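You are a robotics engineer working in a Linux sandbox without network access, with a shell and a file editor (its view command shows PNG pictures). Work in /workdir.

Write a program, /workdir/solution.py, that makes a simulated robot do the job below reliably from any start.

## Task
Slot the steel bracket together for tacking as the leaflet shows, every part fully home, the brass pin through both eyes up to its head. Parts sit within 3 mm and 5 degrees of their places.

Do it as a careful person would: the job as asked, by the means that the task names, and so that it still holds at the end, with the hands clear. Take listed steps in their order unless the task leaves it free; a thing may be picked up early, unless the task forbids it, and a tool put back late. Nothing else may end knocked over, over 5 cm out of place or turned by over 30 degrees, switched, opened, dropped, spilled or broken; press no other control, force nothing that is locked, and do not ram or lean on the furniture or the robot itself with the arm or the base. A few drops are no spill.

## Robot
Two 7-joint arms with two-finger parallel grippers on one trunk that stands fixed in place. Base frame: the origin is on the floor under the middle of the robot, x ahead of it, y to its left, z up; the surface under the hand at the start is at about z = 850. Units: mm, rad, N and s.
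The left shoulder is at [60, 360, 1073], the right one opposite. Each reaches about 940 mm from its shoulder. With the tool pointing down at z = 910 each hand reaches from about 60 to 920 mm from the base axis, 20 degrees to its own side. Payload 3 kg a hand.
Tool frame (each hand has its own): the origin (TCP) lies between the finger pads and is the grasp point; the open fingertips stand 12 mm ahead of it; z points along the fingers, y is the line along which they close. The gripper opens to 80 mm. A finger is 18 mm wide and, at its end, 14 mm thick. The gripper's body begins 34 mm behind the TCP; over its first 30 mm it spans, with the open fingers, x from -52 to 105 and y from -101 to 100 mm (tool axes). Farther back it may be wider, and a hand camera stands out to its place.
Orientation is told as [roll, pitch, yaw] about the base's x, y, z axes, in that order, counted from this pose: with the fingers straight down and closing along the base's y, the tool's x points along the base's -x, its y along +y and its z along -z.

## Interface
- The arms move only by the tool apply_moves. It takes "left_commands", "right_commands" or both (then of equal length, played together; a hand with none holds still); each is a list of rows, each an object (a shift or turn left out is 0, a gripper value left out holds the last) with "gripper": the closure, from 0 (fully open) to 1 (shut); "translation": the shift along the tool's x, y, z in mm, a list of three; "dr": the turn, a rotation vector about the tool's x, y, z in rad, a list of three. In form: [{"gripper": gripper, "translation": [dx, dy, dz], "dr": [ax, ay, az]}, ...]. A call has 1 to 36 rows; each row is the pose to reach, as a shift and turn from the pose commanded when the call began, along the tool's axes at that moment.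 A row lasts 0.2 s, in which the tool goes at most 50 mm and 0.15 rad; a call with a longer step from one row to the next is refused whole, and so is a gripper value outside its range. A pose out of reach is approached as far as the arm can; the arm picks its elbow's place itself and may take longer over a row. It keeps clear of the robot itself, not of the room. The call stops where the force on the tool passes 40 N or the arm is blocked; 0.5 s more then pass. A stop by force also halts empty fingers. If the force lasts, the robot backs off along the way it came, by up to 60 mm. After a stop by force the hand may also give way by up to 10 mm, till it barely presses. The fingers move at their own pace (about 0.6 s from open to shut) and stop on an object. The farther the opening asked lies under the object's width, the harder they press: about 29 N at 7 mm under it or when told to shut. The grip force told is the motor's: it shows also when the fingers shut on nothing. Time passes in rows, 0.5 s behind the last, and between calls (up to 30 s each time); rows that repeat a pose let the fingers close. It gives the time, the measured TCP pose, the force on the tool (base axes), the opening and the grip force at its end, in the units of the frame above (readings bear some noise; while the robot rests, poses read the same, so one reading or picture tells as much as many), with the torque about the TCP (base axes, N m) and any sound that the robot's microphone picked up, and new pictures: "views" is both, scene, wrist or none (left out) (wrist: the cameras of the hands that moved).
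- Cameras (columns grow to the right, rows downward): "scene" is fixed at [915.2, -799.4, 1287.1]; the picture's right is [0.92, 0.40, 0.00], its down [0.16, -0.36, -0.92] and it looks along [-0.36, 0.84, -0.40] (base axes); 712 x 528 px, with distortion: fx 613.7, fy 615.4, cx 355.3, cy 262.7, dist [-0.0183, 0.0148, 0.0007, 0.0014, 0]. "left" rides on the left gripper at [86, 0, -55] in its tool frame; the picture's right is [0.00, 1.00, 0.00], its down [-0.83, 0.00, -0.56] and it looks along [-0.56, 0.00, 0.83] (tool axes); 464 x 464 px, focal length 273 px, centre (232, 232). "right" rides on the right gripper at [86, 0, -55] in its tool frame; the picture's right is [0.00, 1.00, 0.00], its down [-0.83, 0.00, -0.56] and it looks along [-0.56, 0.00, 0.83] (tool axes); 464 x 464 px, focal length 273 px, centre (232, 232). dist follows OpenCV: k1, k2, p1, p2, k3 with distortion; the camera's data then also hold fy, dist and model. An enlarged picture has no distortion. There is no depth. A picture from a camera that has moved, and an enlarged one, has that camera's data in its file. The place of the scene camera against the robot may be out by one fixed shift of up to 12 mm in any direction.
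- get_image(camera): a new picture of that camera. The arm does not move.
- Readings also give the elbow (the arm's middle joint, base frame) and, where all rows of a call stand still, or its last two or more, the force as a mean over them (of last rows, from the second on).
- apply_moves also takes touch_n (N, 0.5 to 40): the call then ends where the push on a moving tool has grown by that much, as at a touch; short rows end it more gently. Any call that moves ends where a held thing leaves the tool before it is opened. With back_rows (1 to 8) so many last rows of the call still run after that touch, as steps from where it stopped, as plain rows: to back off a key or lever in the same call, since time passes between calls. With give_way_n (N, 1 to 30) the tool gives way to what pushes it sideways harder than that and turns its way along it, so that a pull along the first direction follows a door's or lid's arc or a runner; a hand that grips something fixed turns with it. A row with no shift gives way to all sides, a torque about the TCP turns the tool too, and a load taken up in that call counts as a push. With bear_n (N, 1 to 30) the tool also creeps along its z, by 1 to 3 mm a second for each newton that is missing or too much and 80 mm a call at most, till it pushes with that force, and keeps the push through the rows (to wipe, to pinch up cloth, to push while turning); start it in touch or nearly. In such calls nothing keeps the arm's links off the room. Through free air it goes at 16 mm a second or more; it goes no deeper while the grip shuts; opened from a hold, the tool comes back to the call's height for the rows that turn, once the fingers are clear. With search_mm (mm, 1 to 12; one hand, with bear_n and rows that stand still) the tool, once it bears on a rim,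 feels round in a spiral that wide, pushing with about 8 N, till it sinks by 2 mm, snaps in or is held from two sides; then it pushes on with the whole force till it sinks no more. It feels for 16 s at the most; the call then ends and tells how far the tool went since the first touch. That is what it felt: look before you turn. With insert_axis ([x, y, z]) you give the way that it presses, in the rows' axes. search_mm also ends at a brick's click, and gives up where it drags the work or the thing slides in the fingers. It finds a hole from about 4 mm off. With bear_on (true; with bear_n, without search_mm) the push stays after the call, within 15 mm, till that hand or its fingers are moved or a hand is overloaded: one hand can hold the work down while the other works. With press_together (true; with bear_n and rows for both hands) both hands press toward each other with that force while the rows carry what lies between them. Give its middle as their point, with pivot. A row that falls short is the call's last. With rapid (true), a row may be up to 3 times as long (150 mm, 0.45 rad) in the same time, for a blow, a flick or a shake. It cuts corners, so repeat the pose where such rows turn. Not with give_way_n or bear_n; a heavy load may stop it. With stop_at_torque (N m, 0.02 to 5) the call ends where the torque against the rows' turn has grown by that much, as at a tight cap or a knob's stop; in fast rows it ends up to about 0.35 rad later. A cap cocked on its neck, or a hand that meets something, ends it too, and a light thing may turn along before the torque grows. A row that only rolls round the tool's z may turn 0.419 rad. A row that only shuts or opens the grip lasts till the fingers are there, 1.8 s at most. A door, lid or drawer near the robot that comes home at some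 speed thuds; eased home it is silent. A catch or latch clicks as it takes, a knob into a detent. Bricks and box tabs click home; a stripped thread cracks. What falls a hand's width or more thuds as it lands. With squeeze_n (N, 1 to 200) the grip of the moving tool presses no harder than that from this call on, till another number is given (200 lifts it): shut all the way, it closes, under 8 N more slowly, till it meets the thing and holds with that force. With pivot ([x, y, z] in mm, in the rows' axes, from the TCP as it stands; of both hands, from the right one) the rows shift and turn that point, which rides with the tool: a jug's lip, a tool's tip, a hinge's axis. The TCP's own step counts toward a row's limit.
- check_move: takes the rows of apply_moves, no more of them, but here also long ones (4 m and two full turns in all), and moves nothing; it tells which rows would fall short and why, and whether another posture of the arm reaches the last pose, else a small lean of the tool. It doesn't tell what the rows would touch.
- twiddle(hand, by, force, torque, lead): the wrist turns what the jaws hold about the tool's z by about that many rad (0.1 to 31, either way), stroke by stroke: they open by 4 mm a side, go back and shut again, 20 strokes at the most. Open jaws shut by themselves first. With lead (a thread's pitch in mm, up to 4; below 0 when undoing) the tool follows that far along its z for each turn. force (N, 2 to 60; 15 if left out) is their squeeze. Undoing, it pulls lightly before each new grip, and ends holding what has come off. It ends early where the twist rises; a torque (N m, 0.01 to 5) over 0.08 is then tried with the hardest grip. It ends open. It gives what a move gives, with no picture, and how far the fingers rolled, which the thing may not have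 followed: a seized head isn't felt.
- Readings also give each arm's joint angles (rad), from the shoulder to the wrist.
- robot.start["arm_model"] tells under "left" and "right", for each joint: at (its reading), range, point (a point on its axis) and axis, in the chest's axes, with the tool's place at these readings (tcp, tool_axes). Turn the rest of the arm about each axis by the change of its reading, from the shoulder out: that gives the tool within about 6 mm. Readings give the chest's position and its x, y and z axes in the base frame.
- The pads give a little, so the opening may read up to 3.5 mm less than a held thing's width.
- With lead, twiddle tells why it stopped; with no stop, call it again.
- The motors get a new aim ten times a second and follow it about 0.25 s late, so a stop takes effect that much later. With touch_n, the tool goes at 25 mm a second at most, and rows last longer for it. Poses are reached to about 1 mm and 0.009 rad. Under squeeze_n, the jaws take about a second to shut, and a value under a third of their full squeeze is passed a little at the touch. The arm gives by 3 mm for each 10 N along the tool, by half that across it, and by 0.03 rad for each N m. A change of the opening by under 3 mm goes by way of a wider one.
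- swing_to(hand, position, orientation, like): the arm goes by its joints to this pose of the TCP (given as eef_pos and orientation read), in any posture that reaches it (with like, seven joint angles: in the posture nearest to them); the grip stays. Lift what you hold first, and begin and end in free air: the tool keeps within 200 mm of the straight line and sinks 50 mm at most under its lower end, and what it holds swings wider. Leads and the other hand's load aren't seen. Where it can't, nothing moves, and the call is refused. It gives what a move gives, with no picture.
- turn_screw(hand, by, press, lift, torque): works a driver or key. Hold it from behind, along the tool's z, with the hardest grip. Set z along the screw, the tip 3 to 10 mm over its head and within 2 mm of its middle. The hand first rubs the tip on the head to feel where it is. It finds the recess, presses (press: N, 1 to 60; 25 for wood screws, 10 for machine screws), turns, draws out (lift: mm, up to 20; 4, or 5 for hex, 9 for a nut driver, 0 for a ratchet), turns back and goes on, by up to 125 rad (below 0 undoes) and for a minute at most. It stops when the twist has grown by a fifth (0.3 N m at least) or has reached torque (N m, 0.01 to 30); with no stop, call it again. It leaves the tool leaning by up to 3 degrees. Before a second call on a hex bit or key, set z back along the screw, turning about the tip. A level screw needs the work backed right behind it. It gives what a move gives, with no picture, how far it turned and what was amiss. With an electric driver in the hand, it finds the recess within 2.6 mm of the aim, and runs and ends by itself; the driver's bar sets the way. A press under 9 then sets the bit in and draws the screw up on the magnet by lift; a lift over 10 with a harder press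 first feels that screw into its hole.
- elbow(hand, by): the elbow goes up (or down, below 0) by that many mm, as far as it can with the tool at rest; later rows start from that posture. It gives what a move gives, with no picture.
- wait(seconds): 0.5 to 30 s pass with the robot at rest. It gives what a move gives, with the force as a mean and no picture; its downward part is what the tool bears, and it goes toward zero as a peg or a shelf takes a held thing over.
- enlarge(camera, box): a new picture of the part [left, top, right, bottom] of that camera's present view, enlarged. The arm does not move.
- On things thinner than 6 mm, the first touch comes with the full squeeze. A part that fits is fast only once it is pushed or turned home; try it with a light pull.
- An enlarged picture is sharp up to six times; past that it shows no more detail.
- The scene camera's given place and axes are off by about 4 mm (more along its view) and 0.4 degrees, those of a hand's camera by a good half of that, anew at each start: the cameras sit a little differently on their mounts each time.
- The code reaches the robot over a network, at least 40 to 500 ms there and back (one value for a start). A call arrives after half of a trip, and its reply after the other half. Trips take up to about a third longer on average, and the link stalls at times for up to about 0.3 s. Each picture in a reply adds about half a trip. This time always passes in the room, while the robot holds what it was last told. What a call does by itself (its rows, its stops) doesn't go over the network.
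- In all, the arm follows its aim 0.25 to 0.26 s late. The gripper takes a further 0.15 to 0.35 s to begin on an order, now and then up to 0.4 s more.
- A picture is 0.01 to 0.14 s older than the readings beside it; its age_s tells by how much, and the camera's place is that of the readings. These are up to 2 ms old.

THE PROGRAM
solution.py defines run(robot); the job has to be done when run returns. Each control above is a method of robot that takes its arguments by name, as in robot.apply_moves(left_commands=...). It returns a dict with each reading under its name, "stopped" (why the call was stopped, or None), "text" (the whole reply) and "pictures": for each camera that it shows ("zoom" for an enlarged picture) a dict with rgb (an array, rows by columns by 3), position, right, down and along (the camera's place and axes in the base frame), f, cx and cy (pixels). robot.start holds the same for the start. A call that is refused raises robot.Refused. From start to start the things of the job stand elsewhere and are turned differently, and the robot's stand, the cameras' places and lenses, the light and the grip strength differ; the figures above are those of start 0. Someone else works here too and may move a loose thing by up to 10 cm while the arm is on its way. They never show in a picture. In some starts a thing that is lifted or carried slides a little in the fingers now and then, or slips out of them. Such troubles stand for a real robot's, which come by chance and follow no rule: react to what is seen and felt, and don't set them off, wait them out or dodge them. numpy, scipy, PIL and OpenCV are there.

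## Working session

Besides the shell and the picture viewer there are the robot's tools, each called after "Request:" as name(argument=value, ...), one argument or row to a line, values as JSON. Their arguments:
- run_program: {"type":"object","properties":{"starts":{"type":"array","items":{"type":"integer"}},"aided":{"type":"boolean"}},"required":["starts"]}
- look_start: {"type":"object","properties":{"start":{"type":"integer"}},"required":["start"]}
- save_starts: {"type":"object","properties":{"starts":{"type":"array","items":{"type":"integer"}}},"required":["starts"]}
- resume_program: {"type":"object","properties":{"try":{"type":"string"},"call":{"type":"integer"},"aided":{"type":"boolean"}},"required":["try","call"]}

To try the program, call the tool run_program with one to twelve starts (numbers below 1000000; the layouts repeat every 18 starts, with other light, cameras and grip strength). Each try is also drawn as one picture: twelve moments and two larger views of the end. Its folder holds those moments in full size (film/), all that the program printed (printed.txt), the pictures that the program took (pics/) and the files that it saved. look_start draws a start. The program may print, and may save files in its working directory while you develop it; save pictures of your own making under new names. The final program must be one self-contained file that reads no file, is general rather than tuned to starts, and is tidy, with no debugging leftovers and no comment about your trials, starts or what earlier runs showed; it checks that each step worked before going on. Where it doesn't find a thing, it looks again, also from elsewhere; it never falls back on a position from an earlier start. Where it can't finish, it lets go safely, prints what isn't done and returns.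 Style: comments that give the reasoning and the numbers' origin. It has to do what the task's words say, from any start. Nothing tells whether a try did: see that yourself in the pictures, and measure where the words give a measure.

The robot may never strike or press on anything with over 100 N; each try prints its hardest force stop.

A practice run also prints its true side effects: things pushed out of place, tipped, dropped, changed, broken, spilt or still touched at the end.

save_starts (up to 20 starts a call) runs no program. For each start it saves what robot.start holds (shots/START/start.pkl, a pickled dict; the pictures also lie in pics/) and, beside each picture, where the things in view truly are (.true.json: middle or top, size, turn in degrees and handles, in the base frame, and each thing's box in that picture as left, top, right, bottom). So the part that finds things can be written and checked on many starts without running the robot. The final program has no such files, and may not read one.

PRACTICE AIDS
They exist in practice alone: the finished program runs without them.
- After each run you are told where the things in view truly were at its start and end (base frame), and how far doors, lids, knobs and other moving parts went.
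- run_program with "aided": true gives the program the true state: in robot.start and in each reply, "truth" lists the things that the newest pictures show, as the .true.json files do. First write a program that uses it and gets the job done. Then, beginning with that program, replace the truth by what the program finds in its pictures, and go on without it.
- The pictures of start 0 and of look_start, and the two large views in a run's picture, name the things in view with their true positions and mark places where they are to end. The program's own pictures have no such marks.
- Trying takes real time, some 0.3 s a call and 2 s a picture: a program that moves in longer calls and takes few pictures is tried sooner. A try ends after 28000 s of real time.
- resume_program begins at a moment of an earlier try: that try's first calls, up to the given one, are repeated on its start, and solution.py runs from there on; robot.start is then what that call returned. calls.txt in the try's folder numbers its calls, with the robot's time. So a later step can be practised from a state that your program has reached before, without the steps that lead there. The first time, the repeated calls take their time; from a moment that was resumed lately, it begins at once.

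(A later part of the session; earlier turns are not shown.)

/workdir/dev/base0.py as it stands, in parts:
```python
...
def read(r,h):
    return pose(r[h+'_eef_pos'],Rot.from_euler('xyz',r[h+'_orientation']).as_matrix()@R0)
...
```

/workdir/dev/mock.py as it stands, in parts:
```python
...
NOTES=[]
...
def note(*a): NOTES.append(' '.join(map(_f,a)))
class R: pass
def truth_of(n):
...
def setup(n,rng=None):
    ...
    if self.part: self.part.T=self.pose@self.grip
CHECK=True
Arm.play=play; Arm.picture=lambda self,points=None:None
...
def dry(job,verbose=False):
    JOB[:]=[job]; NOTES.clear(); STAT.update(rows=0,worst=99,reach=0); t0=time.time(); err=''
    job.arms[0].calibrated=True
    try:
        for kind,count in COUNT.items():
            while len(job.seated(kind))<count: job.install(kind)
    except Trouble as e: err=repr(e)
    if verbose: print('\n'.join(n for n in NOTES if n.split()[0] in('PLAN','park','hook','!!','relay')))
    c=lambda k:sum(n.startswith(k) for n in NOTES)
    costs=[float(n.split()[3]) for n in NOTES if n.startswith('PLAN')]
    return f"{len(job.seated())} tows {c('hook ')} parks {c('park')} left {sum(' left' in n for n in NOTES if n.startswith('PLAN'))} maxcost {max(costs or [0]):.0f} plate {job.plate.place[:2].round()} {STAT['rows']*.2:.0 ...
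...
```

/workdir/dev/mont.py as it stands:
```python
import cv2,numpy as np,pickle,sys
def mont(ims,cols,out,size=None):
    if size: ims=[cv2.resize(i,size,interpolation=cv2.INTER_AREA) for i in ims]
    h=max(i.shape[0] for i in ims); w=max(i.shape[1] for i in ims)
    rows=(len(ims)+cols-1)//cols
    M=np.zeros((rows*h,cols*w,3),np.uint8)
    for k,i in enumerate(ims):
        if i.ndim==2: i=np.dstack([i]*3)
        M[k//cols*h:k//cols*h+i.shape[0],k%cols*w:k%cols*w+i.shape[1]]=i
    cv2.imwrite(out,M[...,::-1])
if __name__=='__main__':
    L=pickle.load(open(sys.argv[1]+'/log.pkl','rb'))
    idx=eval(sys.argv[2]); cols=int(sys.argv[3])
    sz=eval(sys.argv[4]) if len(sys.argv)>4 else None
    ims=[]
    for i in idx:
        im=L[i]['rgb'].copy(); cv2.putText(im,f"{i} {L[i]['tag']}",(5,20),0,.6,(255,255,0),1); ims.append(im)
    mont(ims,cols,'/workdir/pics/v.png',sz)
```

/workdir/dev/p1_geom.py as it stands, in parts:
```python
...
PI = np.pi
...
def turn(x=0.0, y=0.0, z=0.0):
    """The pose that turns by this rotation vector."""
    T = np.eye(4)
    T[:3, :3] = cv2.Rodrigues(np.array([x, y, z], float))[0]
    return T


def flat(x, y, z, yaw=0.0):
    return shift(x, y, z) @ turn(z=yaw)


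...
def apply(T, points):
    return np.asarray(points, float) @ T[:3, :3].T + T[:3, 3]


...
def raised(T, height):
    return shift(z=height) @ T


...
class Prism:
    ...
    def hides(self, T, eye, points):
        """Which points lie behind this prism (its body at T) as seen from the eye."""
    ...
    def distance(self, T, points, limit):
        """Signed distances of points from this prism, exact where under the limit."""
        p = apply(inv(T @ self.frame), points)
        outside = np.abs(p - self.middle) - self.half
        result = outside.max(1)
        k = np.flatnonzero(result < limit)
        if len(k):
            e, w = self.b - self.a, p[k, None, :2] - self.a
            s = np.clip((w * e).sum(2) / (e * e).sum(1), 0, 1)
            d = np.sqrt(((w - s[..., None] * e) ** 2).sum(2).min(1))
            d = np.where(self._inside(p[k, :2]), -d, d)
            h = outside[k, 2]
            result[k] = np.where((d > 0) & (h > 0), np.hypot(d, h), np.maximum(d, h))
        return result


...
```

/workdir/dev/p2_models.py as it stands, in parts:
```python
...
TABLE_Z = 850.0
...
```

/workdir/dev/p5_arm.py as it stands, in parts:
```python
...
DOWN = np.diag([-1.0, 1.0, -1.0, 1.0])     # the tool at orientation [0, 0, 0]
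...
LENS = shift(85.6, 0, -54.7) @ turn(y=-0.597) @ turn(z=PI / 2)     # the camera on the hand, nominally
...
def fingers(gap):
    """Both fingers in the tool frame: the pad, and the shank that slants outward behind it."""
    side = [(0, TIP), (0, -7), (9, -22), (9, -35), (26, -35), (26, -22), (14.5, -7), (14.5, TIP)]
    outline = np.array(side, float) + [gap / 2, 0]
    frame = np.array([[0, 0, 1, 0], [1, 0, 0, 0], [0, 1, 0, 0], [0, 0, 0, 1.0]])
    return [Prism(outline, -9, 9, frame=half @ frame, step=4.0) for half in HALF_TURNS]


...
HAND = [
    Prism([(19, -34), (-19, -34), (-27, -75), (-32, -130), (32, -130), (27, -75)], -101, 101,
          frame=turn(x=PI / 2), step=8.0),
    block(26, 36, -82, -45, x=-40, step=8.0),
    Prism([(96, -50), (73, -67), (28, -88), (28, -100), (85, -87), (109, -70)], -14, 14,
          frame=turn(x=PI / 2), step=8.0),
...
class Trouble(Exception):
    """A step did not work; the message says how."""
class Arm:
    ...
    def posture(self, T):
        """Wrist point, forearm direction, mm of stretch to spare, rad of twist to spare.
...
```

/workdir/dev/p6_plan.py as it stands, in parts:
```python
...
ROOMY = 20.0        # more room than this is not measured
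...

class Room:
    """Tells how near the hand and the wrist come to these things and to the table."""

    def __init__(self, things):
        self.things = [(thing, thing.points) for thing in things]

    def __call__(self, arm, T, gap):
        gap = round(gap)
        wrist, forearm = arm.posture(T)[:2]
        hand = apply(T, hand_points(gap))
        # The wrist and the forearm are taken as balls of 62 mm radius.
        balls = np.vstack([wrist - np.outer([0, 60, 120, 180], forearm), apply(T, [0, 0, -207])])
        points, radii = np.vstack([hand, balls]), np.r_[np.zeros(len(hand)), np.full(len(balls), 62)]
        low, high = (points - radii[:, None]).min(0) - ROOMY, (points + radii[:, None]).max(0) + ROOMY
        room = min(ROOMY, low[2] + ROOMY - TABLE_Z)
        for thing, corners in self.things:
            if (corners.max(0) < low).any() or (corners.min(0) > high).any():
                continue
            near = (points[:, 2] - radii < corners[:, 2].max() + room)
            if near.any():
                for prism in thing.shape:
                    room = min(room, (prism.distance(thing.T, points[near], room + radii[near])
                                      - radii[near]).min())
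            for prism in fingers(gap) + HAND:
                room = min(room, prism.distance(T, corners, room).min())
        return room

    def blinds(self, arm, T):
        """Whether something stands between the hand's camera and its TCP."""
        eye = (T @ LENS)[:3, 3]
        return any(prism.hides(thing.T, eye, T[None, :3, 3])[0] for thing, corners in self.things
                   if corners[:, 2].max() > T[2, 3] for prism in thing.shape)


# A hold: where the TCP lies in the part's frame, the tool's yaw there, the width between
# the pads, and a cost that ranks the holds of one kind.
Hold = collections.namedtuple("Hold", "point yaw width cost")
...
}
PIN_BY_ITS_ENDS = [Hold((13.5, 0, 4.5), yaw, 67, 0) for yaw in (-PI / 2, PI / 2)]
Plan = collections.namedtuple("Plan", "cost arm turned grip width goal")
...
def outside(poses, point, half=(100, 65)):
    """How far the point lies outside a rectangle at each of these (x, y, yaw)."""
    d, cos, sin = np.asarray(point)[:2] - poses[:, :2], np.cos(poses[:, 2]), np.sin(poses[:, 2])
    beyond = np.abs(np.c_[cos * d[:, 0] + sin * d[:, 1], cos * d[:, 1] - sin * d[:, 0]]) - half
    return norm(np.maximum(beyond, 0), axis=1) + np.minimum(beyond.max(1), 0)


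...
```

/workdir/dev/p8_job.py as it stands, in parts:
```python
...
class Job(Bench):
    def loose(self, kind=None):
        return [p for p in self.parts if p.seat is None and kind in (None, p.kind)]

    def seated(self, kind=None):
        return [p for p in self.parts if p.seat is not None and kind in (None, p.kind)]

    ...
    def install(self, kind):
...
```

```bash
sort -n /tmp/m0.txt /tmp/m1.txt
```

```text
0 13 tows 0 parks 0 left 0 maxcost 0 plate [ 489. -234.] 412s room 99 reach 0 cpu 112 
PLAN boss left 3.7656448984303976 0.0
PLAN boss left 9.640062678031583 0.1745329251994338
PLAN boss right 3.680825795653238 0.0
PLAN boss right 3.6937543449597188 0.0
PLAN boss right 3.7004036078287896 0.0
PLAN boss right 4.850440086220009 0.0
PLAN deck left 2.5338735609013265 0.0
PLAN deck left 2.5799541520237756 0.0
PLAN deck right 3.2037479395282533 0.0
PLAN gusset right 1.7510321286056993 0.0
PLAN gusset right 1.7971127197281072 0.0
PLAN gusset right 14.743321693699405 0.26179938779914974
PLAN gusset right 2.420906507232578 0.0
PLAN gusset right 3.395750391350105 0.0
PLAN gusset right 3.6379719669737254 0.0
PLAN lug left 1.9730176056019175 0.0
PLAN lug right 0.01745329251994321 0.0
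PLAN lug right 0.6412470800244383 0.0
PLAN lug right 0.6873276711468538 0.0
PLAN lug right 1.303143226975023 0.0
PLAN lug right 1.9269370144795022 0.0
PLAN pin right 17.318149629038494 0.0
PLAN pin right 17.364230220160913 0.0
PLAN pin right 17.988024007665377 0.0
PLAN rib left 0.926961365738743 0.0
PLAN rib left 0.9730419568611539 0.0
PLAN rib left 0.9730419568611633 0.0
PLAN rib right 0.30316757823426677 0.0
PLAN rib right 0.303167578234267 0.0
PLAN rib right 0.30316757823430474 0.0
PLAN rib right 0.9269613657387239 0.0
PLAN rib right 0.9269613657387621 0.0
PLAN rib right 0.9730419568611585 0.0
PLAN web left 0.09807049225059428 0.0
PLAN web left 0.14415108337300964 0.0
PLAN web right 0.5303241765058989 0.0
PLAN web right 0.5764047676283462 0.0
PLAN web right 0.7679448708775047 0.0
PLAN web right 1.2001985551328411 0.0
gripped boss 23 [ 0.  0.  0.  0.  0. -0.] [-0.6  0.4 -0.1]
gripped boss 23 [ 0.  0.  0.  0. -0. -0.] [ 0.  -0.6 -0.4]
gripped boss 23 [ 0. -0.  0.  0.  0. -0.] [-0.9  0.1  0.4]
gripped boss 23 [ 0. -0.  0. -0. -0. -0.] [0.  0.1 0.2]
gripped boss 23 [-0.  0.  0.  0.  0.  0.] [-0.6  0.4 -0.1]
gripped boss 23 [-0.  0.  0.  0.  0. -0.] [-0.6  0.4 -0.1]
gripped boss 23 [0. 0. 0. 0. 0. 0.] [-0.5 -0.2 -0.7]
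gripped boss 23 [0. 0. 0. 0. 0. 0.] [-0.5 -0.2 -0.7]
gripped boss 23 [0. 0. 0. 0. 0. 0.] [-0.5 -0.2 -0.7]
gripped boss 23 [0. 0. 0. 0. 0. 0.] [0.  0.1 0.2]
gripped deck 55 [0. 0. 0. 0. 0. 0.] [ 0.  -0.6 -0.4]
gripped deck 55 [0. 0. 0. 0. 0. 0.] [-0.6  0.4 -0.1]
gripped deck 55 [0. 0. 0. 0. 0. 0.] [-0.9  0.1  0.4]
gripped gusset 5.0 [-0.  0.  0.  0.  0.  0.] [-0.6  0.4 -0.1]
gripped gusset 5.0 [-0.  0.  0.  0.  0. -0.] [-0.5 -0.2 -0.7]
gripped gusset 5.0 [-0. -0.  0. -0.  0.  0.] [-0.6  0.4 -0.1]
gripped gusset 5.0 [0. 0. 0. 0. 0. 0.] [-0.5 -0.2 -0.7]
gripped gusset 5.0 [0. 0. 0. 0. 0. 0.] [0.  0.1 0.2]
gripped gusset 5.0 [0. 0. 0. 0. 0. 0.] [0.  0.1 0.2]
gripped lug 5.0 [-0.  0.  0.  0.  0.  0.] [0.  0.1 0.2]
gripped lug 5.0 [-0. -0.  0.  0.  0.  0.] [-0.6  0.4 -0.1]
gripped lug 5.0 [0. 0. 0. 0. 0. 0.] [-0.5 -0.2 -0.7]
gripped lug 5.0 [0. 0. 0. 0. 0. 0.] [-0.6  0.4 -0.1]
gripped lug 5.0 [0. 0. 0. 0. 0. 0.] [-0.9  0.1  0.4]
gripped lug 5.0 [0. 0. 0. 0. 0. 0.] [0.  0.1 0.2]
gripped pin 19 [-0.  0.  0. -0.  0. -0.] [-0.5 -0.2 -0.7]
gripped pin 19 [-0. -0.  0. -0.  0. -0.] [0.  0.1 0.2]
gripped pin 19 [0. 0. 0. 0. 0. 0.] [-0.6  0.4 -0.1]
gripped pin 66 [ 0.  0.  0.  0.  0. -0.] [ 0.  -0.6 -0.4]
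gripped pin 66 [0. 0. 0. 0. 0. 0.] [-0.6  0.4 -0.1]
gripped pin 66 [0. 0. 0. 0. 0. 0.] [-0.9  0.1  0.4]
gripped rib 5.0 [ 0.  0.  0.  0.  0. -0.] [-0.6  0.4 -0.1]
gripped rib 5.0 [ 0.  0.  0.  0.  0. -0.] [-0.6  0.4 -0.1]
gripped rib 5.0 [ 0.  0.  0.  0.  0. -0.] [-0.6  0.4 -0.1]
gripped rib 5.0 [ 0.  0.  0.  0.  0. -0.] [-0.9  0.1  0.4]
gripped rib 5.0 [ 0. -0.  0.  0.  0. -0.] [0.  0.1 0.2]
gripped rib 5.0 [0. 0. 0. 0. 0. 0.] [ 0.  -0.6 -0.4]
gripped rib 5.0 [0. 0. 0. 0. 0. 0.] [-0.5 -0.2 -0.7]
gripped rib 5.0 [0. 0. 0. 0. 0. 0.] [-0.9  0.1  0.4]
gripped rib 5.0 [0. 0. 0. 0. 0. 0.] [0.  0.1 0.2]
gripped web 5.0 [ 0. -0.  0.  0.  0.  0.] [-0.5 -0.2 -0.7]
gripped web 5.0 [-0. -0.  0.  0.  0.  0.] [-0.6  0.4 -0.1]
gripped web 5.0 [0. 0. 0. 0. 0. 0.] [ 0.  -0.6 -0.4]
gripped web 5.0 [0. 0. 0. 0. 0. 0.] [-0.6  0.4 -0.1]
gripped web 5.0 [0. 0. 0. 0. 0. 0.] [-0.9  0.1  0.4]
gripped web 5.0 [0. 0. 0. 0. 0. 0.] [0.  0.1 0.2]
held at [ 0.  0.  0.  0.  0. -0.] [-0.5 -0.2 -0.7]
held at [ 0.  0.  0.  0.  0. -0.] [-0.5 -0.2 -0.7]
held at [ 0.  0.  0.  0.  0. -0.] [-0.6  0.4 -0.1]
held at [ 0. -0.  0.  0.  0.  0.] [-0.5 -0.2 -0.7]
held at [ 0. -0.  0.  0.  0.  0.] [-0.5 -0.2 -0.7]
held at [ 0. -0.  0.  0.  0.  0.] [-0.5 -0.2 -0.7]
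held at [ 0. -0.  0.  0.  0.  0.] [0.  0.1 0.2]
held at [ 0. -0.  0.  0.  0.  0.] [0.  0.1 0.2]
held at [ 0. -0.  0.  0.  0. -0.] [-0.5 -0.2 -0.7]
held at [ 0. -0.  0.  0.  0. -0.] [-0.9  0.1  0.4]
held at [ 0. -0.  0.  0.  0. -0.] [0.  0.1 0.2]
held at [-0.  0.  0.  0.  0.  0.] [-0.6  0.4 -0.1]
held at [-0.  0.  0.  0.  0.  0.] [-0.6  0.4 -0.1]
held at [-0.  0.  0.  0.  0.  0.] [-0.6  0.4 -0.1]
held at [-0.  0.  0.  0.  0.  0.] [-0.6  0.4 -0.1]
held at [-0.  0.  0.  0.  0.  0.] [-0.6  0.4 -0.1]
held at [-0.  0.  0.  0.  0.  0.] [-0.9  0.1  0.4]
held at [-0.  0.  0.  0.  0.  0.] [-0.9  0.1  0.4]
held at [-0.  0.  0.  0.  0.  0.] [-0.9  0.1  0.4]
held at [-0.  0.  0.  0. -0.  0.] [-0.6  0.4 -0.1]
held at [-0. -0.  0.  0.  0.  0.] [-0.6  0.4 -0.1]
held at [-0. -0.  0.  0.  0. -0.] [-0.5 -0.2 -0.7]
held at [-0. -0.  0. -0.  0. -0.] [ 0.  -0.6 -0.4]
held at [0. 0. 0. 0. 0. 0.] [ 0.  -0.6 -0.4]
held at [0. 0. 0. 0. 0. 0.] [ 0.  -0.6 -0.4]
held at [0. 0. 0. 0. 0. 0.] [ 0.  -0.6 -0.4]
held at [0. 0. 0. 0. 0. 0.] [-0.6  0.4 -0.1]
held at [0. 0. 0. 0. 0. 0.] [-0.6  0.4 -0.1]
held at [0. 0. 0. 0. 0. 0.] [-0.6  0.4 -0.1]
held at [0. 0. 0. 0. 0. 0.] [-0.6  0.4 -0.1]
held at [0. 0. 0. 0. 0. 0.] [-0.6  0.4 -0.1]
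held at [0. 0. 0. 0. 0. 0.] [-0.9  0.1  0.4]
held at [0. 0. 0. 0. 0. 0.] [-0.9  0.1  0.4]
held at [0. 0. 0. 0. 0. 0.] [0.  0.1 0.2]
held at [0. 0. 0. 0. 0. 0.] [0.  0.1 0.2]
held at [0. 0. 0. 0. 0. 0.] [0.  0.1 0.2]
held at [0. 0. 0. 0. 0. 0.] [0.  0.1 0.2]
held at [0. 0. 0. 0. 0. 0.] [0.  0.1 0.2]
held at [0. 0. 0. 0. 0. 0.] [0.  0.1 0.2]
hook left -0.3999999999999999 (3.141592653589793, 0.085) 7.599387633886749 [-95.903 -28.788   0.   ]
hook left 0.20000000000000018 (3.141592653589793, 0.085) 7.599387633886749 [-85.723  22.939   0.   ]
hook left 0.20000000000000018 (3.141592653589793, 0.085) 7.599387633886749 [-85.723  22.939   0.   ]
hook right -0.20000000000000018 (3.141592653589793, -0.085) 7.599387633886749 [-67.175  67.175   0.   ]
hook right -0.3999999999999999 (3.141592653589793, -0.085) 7.599387633886749 [-67.175  67.175   0.   ]
hook right 0.7999999999999998 (3.141592653589793, 0.085) 7.599387633886749 [-95.903 -28.788   0.   ]
hooked 12.0 [ 0.  -0.6 -0.4]
hooked 12.0 [-0.9  0.1  0.4]
hooked 12.0 [-0.9  0.1  0.4]
hooked 12.0 [0.  0.1 0.2]
hooked 12.0 [0.  0.1 0.2]
hooked 12.0 [0.  0.1 0.2]
park right 0.0 [613.216 -98.527 857.5  ] 0.0
park right 0.0 [683.927 -84.385 857.5  ] 0.0
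park right 4.033130794867029 [773.496 -24.248 857.5  ] 0.1745329251994338
park right 5.551115123125783e-17 [ 724.655 -211.605  857.5  ] 0.0
seated boss [ 0.  0.  0.  0.  0. -0.]
seated boss [ 0. -0.  0.  0.  0. -0.]
seated boss [-0. -0.  0.  0.  0. -0.]
seated boss [-0. -0.  0.  0.  0. -0.]
seated boss [0. 0. 0. 0. 0. 0.]
seated boss [0. 0. 0. 0. 0. 0.]
seated deck [ 0. -0.  0.  0.  0. -0.]
seated deck [-0.  0.  0.  0.  0.  0.]
seated deck [0. 0. 0. 0. 0. 0.]
seated gusset [ 0. -0.  0.  0.  0.  0.]
seated gusset [ 0. -0.  0.  0.  0.  0.]
seated gusset [ 0. -0.  0.  0.  0. -0.]
seated gusset [-0.  0.  0.  0.  0.  0.]
seated gusset [-0. -0.  0.  0.  0.  0.]
seated gusset [0. 0. 0. 0. 0. 0.]
seated lug [ 0.  0.  0.  0.  0. -0.]
seated lug [-0.  0.  0.  0.  0.  0.]
seated lug [0. 0. 0. 0. 0. 0.]
seated lug [0. 0. 0. 0. 0. 0.]
seated lug [0. 0. 0. 0. 0. 0.]
seated lug [0. 0. 0. 0. 0. 0.]
seated pin [0. 0. 0. 0. 0. 0.]
seated pin [0. 0. 0. 0. 0. 0.]
seated pin [0. 0. 0. 0. 0. 0.]
seated rib [ 0.  0.  0.  0.  0. -0.]
seated rib [ 0. -0.  0.  0.  0.  0.]
seated rib [-0.  0.  0.  0.  0.  0.]
seated rib [-0.  0.  0.  0.  0.  0.]
seated rib [-0.  0.  0.  0.  0.  0.]
seated rib [-0.  0.  0.  0.  0.  0.]
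seated rib [0. 0. 0. 0. 0. 0.]
seated rib [0. 0. 0. 0. 0. 0.]
seated rib [0. 0. 0. 0. 0. 0.]
seated web [ 0. -0.  0.  0.  0.  0.]
seated web [-0.  0.  0.  0.  0.  0.]
seated web [-0.  0.  0.  0.  0.  0.]
seated web [0. 0. 0. 0. 0. 0.]
seated web [0. 0. 0. 0. 0. 0.]
seated web [0. 0. 0. 0. 0. 0.]
set down boss [ 1.216  0.     6.894 -0.    -0.    -0.   ]
set down boss [0. 0. 7. 0. 0. 0.]
set down boss [0. 0. 7. 0. 0. 0.]
set down boss [0. 0. 7. 0. 0. 0.]
set down pin [ 0.  0.  7.  0.  0. -0.]
set down pin [ 0. -0.  7.  0.  0.  0.]
set down pin [0. 0. 7. 0. 0. 0.]
towed 12.0 [ 0.  -0.6 -0.4] None
towed 12.0 [-0.9  0.1  0.4] None
towed 12.0 [-0.9  0.1  0.4] None
towed 12.0 [0.  0.1 0.2] None
towed 12.0 [0.  0.1 0.2] None
towed 12.0 [0.  0.1 0.2] None
1 13 tows 0 parks 0 left 0 maxcost 0 plate [ 466. -242.] 427s room 99 reach 0 cpu 118 
3 13 tows 0 parks 0 left 0 maxcost 0 plate [ 613. -326.] 303s room 99 reach 0 cpu 84 
```

```bash
kill -- -$(cat /tmp/bash_jobs.1000/f4855c0d188a/pid); cd /workdir/dev; sed -i 's/^class R: pass/import dbg; dbg.note=note\nclass R: pass/; s/^CHECK=True/import os; CHECK=bool(os.environ.get("CHECK"))/' mock.py; export OMP_NUM_THREADS=1 OPENBLAS_NUM_THREADS=1; timeout 300 python3 -m cProfile -s cumtime mock.py "[4]" 2>&1 | head -32 | cut -c1-150
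```

```text
4 12 tows 4 parks 0 left 3 maxcost 19 plate [ 515. -151.] 317s room 99 reach 0 cpu 67 Trouble('no hand gets at the pin')
         27018235 function calls (26974385 primitive calls) in 68.372 seconds

   Ordered by: cumulative time

   ncalls  tottime  percall  cumtime  percall filename:lineno(function)
    518/1    0.008    0.000   68.374   68.374 {built-in method builtins.exec}
        1    0.000    0.000   68.374   68.374 mock.py:1(<module>)
        1    0.000    0.000   67.386   67.386 mock.py:61(dry)
       13    0.004    0.000   67.386    5.184 p8_job.py:272(install)
       40    0.382    0.010   60.445    1.511 p6_plan.py:77(plan_transfer)
    18181    0.315    0.000   55.595    0.003 p6_plan.py:81(strain)
     6956    3.669    0.001   53.262    0.008 p6_plan.py:18(__call__)
   361873    9.130    0.000   39.475    0.000 p1_geom.py:162(distance)
     4560    0.025    0.000   22.110    0.005 p6_plan.py:88(<genexpr>)
  1362002   19.062    0.000   19.062    0.000 {method 'reduce' of 'numpy.ufunc' objects}
        1    0.001    0.001   16.730   16.730 p8_job.py:254(relay_pin)
   561118    0.474    0.000   15.401    0.000 {method 'max' of 'numpy.ndarray' objects}
   561118    0.251    0.000   14.926    0.000 _methods.py:41(_amax)
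   405494    4.186    0.000    8.990    0.000 _linalg.py:557(inv)
   420713    6.229    0.000    6.413    0.000 p1_geom.py:54(apply)
       13    0.000    0.000    6.149    0.473 p8_job.py:237(make_room)
    32854    2.576    0.000    5.651    0.000 p5_arm.py:77(posture)
474660/447392    0.207    0.000    4.543    0.000 {built-in method builtins.min}
        4    0.000    0.000    4.244    1.061 mock.py:55(tow)
        4    0.019    0.005    4.244    1.061 p8_job.py:180(tow)
      786    0.004    0.000    3.726    0.005 p8_job.py:191(<genexpr>)
   476093    0.362    0.000    3.628    0.000 {method 'min' of 'numpy.ndarray' objects}
   476093    0.200    0.000    3.267    0.000 _methods.py:45(_amin)
    22204    0.478    0.000    3.029    0.000 p5_arm.py:119(coordinates)
   379587    0.796    0.000    2.915    0.000 numeric.py:680(flatnonzero)
   344867    1.251    0.000    2.331    0.000 _linalg.py:2623(norm)
```

```bash
cd /workdir/dev; python3 - <<'E'
s=open('p1_geom.py').read()
s=s.replace('''        result = outside.max(1)
''','''        result = np.maximum(np.maximum(outside[:, 0], outside[:, 1]), outside[:, 2])
''')
open('p1_geom.py','w').write(s)
s=open('p6_plan.py').read()
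a=s.index('class Room:'); b=s.index('# A hold:')
s=s[:a]+'''class Room:
    """Tells how near the hand and the wrist come to these things and to the table."""

    def __init__(self, things):
        self.solids = [(prism, thing.T, apply(thing.T, prism.edges[:, :3]))
                       for thing in things for prism in thing.shape]
        self.low = np.array([edges.min(0) for _, _, edges in self.solids])
        self.high = np.array([edges.max(0) for _, _, edges in self.solids])

    def __call__(self, arm, T, gap):
        wrist, forearm = arm.posture(T)[:2]
        # The wrist and the forearm are taken as balls of 62 mm radius.
        balls = np.vstack([wrist - np.outer([0, 60, 120, 180], forearm), apply(T, [0, 0, -207])])
        pieces = [(apply(T, piece.edges[:, :3]), 0, piece) for piece in fingers(round(gap)) + HAND]
        room = ROOMY
        for points, radius, piece in pieces + [(balls, 62, None)]:
            columns = points.T.copy()
            low, high = columns.min(1) - radius, columns.max(1) + radius
            room = min(room, low[2] - TABLE_Z)
            for k in np.flatnonzero(((self.low < high + room) & (self.high > low - room)).all(1)):
                prism, pose, edges = self.solids[k]
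                room = min(room, prism.distance(pose, points, room + radius).min() - radius)
                if piece:
                    room = min(room, piece.distance(T, edges, room).min())
        return room

    def blinds(self, arm, T):
        """Whether something stands between the hand's camera and its TCP."""
        eye = (T @ LENS)[:3, 3]
        return any(prism.hides(pose, eye, T[None, :3, 3])[0]
                   for (prism, pose, _), top in zip(self.solids, self.high[:, 2]) if top > T[2, 3])


'''+s[b:]
open('p6_plan.py','w').write(s)
E
cat > m2.py <<'E'
from mock import *
job=setup(int(sys.argv[1])); print(dry(job))
pin=job.loose('pin')[0]; room=Room(job.things(pin))
for hold in PIN_BY_ITS_ENDS:
  for pitch in range(-50,51,10):
    T=pin.T@flat(*hold.point,hold.yaw)@turn(y=np.radians(pitch))@DOWN
    print(round(hold.yaw,1),pitch,[(np.min([a.posture(raised(T,h))[2:] for h in (0,80)],axis=0).round(1),round(room(a,T,80),1)) for a in job.arms])
E
export OMP_NUM_THREADS=1 OPENBLAS_NUM_THREADS=1; python3 m2.py 4 | sed 's/np.float64//g; s/array//g'
```

```text
12 tows 4 parks 0 left 3 maxcost 19 plate [ 515. -151.] 317s room 99 reach 0 cpu 20 Trouble('no hand gets at the pin')
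-1.6 -50 [(([-32.6,   2.2]), (-14.9)), (([32.8,  0. ]), (-14.9))]
-1.6 -40 [(([-42.1,   2.2]), (-11.5)), (([29.5,  0.2]), (-11.5))]
-1.6 -30 [(([-59.2,   2.1]), (-0.4)), (([23.1,  0.4]), (-0.4))]
-1.6 -20 [(([-84.2,   2.1]), (0.1)), (([11. ,  0.6]), (0.1))]
-1.6 -10 [(([-116.2,    2.1]), (1.1)), (([-4.6,  0.7]), (1.1))]
-1.6 0 [(([-151.8,    2.1]), (2.5)), (([-22.6,   0.8]), (2.5))]
-1.6 10 [(([-189.4,    2.1]), (1.1)), (([-42.2,   0.9]), (1.1))]
-1.6 20 [(([-227.9,    2.1]), (0.1)), (([-62.4,   0.9]), (0.1))]
-1.6 30 [(([-265.9,    2.1]), (-18.3)), (([-82.7,   0.9]), (-18.3))]
-1.6 40 [(([-302.5,    2.1]), (-54.0)), (([-102.3,    0.9]), (-54.0))]
-1.6 50 [(([-336.6,    2.1]), (-37.7)), (([-120.8,    0.9]), (-38.4))]
1.6 -50 [(([-336.6,    0.1]), (-37.7)), (([-120.8,    1.2]), (-38.4))]
1.6 -40 [(([-302.5,    0.1]), (-54.0)), (([-102.3,    1.2]), (-54.0))]
1.6 -30 [(([-265.9,    0.1]), (-18.3)), (([-82.7,   1.2]), (-18.3))]
1.6 -20 [(([-227.9,    0.1]), (0.1)), (([-62.4,   1.2]), (0.1))]
1.6 -10 [(([-189.4,    0.1]), (-0.8)), (([-42.2,   1.3]), (-0.8))]
1.6 0 [(([-151.8,    0.1]), (0.2)), (([-22.6,   1.3]), (0.2))]
1.6 10 [(([-116.2,    0.1]), (1.1)), (([-4.6,  1.4]), (1.1))]
1.6 20 [(([-84.2,   0. ]), (0.1)), (([11. ,  1.6]), (0.1))]
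1.6 30 [(([-59.2,   0. ]), (-0.4)), (([23.1,  1.7]), (-0.4))]
1.6 40 [(([-42.1,  -0.1]), (-0.5)), (([29.5,  1.9]), (-0.5))]
1.6 50 [(([-32.6,  -0.1]), (-3.5)), (([32.8,  2.1]), (-3.5))]
```

```bash
cd /workdir/dev; python3 - <<'E'
s=open('p6_plan.py').read()
s=s.replace("PIN_BY_ITS_ENDS = [Hold((13.5, 0, 4.5), yaw, 67, 0) for yaw in (-PI / 2, PI / 2)]","PIN_BY_ITS_ENDS = [Hold((13.5, 0, z), yaw, 67, z - 5) for z in (5, 7.5) for yaw in (-PI / 2, PI / 2)]")
open('p6_plan.py','w').write(s)
E
cat > all.sh <<'E'
export OMP_NUM_THREADS=1 OPENBLAS_NUM_THREADS=1; cd /workdir/dev
(python3 mock.py "range(0,18,2)" > /tmp/m0.txt 2>&1 &  python3 mock.py "range(1,18,2)" > /tmp/m1.txt 2>&1; wait); sort -n /tmp/m0.txt /tmp/m1.txt | cut -c1-200 | head -40
E
sh all.sh
```

```text
Still running in the background as job /tmp/bash_jobs.1000/212b195cad4a (pid 3527).
```

```bash
sleep 120; sort -n /tmp/m0.txt /tmp/m1.txt | cut -c1-200 | head -40
```

```text
0 13 tows 2 parks 2 left 6 maxcost 17 plate [ 489. -234.] 412s room 99 reach 0 cpu 24 
1 13 tows 4 parks 1 left 4 maxcost 17 plate [ 466. -242.] 427s room 99 reach 0 cpu 26 
3 13 tows 0 parks 1 left 0 maxcost 18 plate [ 613. -326.] 303s room 99 reach 0 cpu 20 
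```

```bash
kill -- -$(cat /tmp/bash_jobs.1000/212b195cad4a/pid); cd /workdir/dev; python3 - <<'E'
s=open('mock.py').read()
s=s.replace("while len(job.seated(kind))<count: job.install(kind)","while len(job.seated(kind))<count:\n                job.install(kind)\n                if sum(n.startswith('set down') for n in NOTES)>6: raise Trouble('loop')")
open('mock.py','w').write(s)
E
export OMP_NUM_THREADS=1 OPENBLAS_NUM_THREADS=1; (timeout 250 python3 mock.py "[2]" v > /tmp/m0.txt 2>&1 & timeout 250 python3 mock.py "[5]" v > /tmp/m1.txt 2>&1; wait); cut -c1-150 /tmp/m0.txt /tmp/m1.txt
```

```text
park right 2.95 [766.1 -31.7 857.5] 0.09
park right 5.24 [ 723.6 -385.2  857.5] 0.26
hook right -0.60 (3.141592653589793, -0.085) 7.60 [-90.5  21.5   0. ]
hook right -0.60 (3.141592653589793, -0.085) 7.60 [-90.5  21.5   0. ]
hook left 0.20 (3.141592653589793, 0.085) 7.60 [-90.5  21.5   0. ]
hook left 0.20 (3.141592653589793, 0.085) 7.60 [-90.5  21.5   0. ]
PLAN web left 0.09 0.00
PLAN web right 0.52 0.00
PLAN rib left 0.99 0.00
PLAN rib left 0.99 0.00
PLAN rib right 0.99 0.00
PLAN gusset right 1.74 0.00
PLAN gusset right 3.41 0.00
PLAN boss right 7.70 0.09
park right 5.24 [ 723.6 -385.2  857.5] 0.26
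park right 5.24 [ 723.6 -385.2  857.5] 0.26
park right 5.24 [ 723.6 -385.2  857.5] 0.26
park right 5.24 [ 723.6 -385.2  857.5] 0.26
park right 5.24 [ 723.6 -385.2  857.5] 0.26
2 8 tows 4 parks 7 left 3 maxcost 8 plate [ 493. -233.] 374s room 99 reach 0 cpu 54 Trouble('loop')
park right 0.00 [ 644.1 -142.   857.5] 0.00
PLAN web right 0.10 0.00
PLAN web right 2.47 0.00
PLAN rib right 0.97 0.00
PLAN rib right 1.16 0.00
PLAN rib right 2.35 0.00
PLAN gusset right 3.33 0.00
PLAN gusset right 29.78 0.09
PLAN boss right 3.69 0.00
park left 14.05 [827.9  13.6 857.5] 0.52
park right 12.20 [827.9  13.6 857.5] 0.52
park right 12.20 [827.9  13.6 857.5] 0.52
park right 12.20 [827.9  13.6 857.5] 0.52
park right 12.20 [827.9  13.6 857.5] 0.52
park right 12.20 [827.9  13.6 857.5] 0.52
5 8 tows 0 parks 7 left 0 maxcost 30 plate [ 773. -119.] 295s room 99 reach 0 cpu 52 Trouble('loop')
```

```bash
cd /workdir/runs/015_start4; grep -n "force on the tool" calls.txt | cut -c1-200; sed -n 1,3p calls.txt | cut -c1-300; grep -A3 "hook right 0.00" notes.txt | grep -v "^--" | head -12 | cut -c1-330; cd /workdir; python3 dev/mont.py runs/015_start4 "[16,17,18,19]" 4 "(380,380)"
```

```text
1 2.8 s apply_moves
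2 5.4 s apply_moves
3 5.7 s get_image
[15] hook right 0.00 (3.141592653589793, -0.085) 7.60 [-63.8 63.1 0.000]
[16] sight plate [0.4 0.5 0.5 -0.000 -0.000 -0.007] 0.62 exposure 0.34
[16] hooked 2.88 [-5.7 -6.2 25.4]
[16] towed 2.78 [0.4 0.2 0.3] stopped in row 8 (right hand): the force on the tool passed its limit at 40 N (the readings are from after the stop); the commanded pose is now the measured one
[17] hook right 0.00 (3.141592653589793, -0.085) 7.60 [-58.4 56.8 0.000]
[18] sight plate [0.040 1.3 0.085 -0.000 -0.000 -0.001] 0.62 exposure 0.36
[18] hooked 2.06 [-8.6 -5.9 24.5]
[18] towed 2.56 [0.2 -0.9 0.8] stopped in row 4 (right hand): the force on the tool passed its limit at 40 N (the readings are from after the stop); the commanded pose is now the measured one
[19] hook right 0.00 (3.141592653589793, -0.085) 7.60 [-58.2 55.8 0.000]
[20] sight plate [0.2 -0.4 -0.2 0.000 0.000 0.009] 0.59 exposure 0.37
[20] hooked 5.52 [-4.8 -5.7 16.8]
[20] towed 6.72 [6.5 -3.3 12.4] None
```

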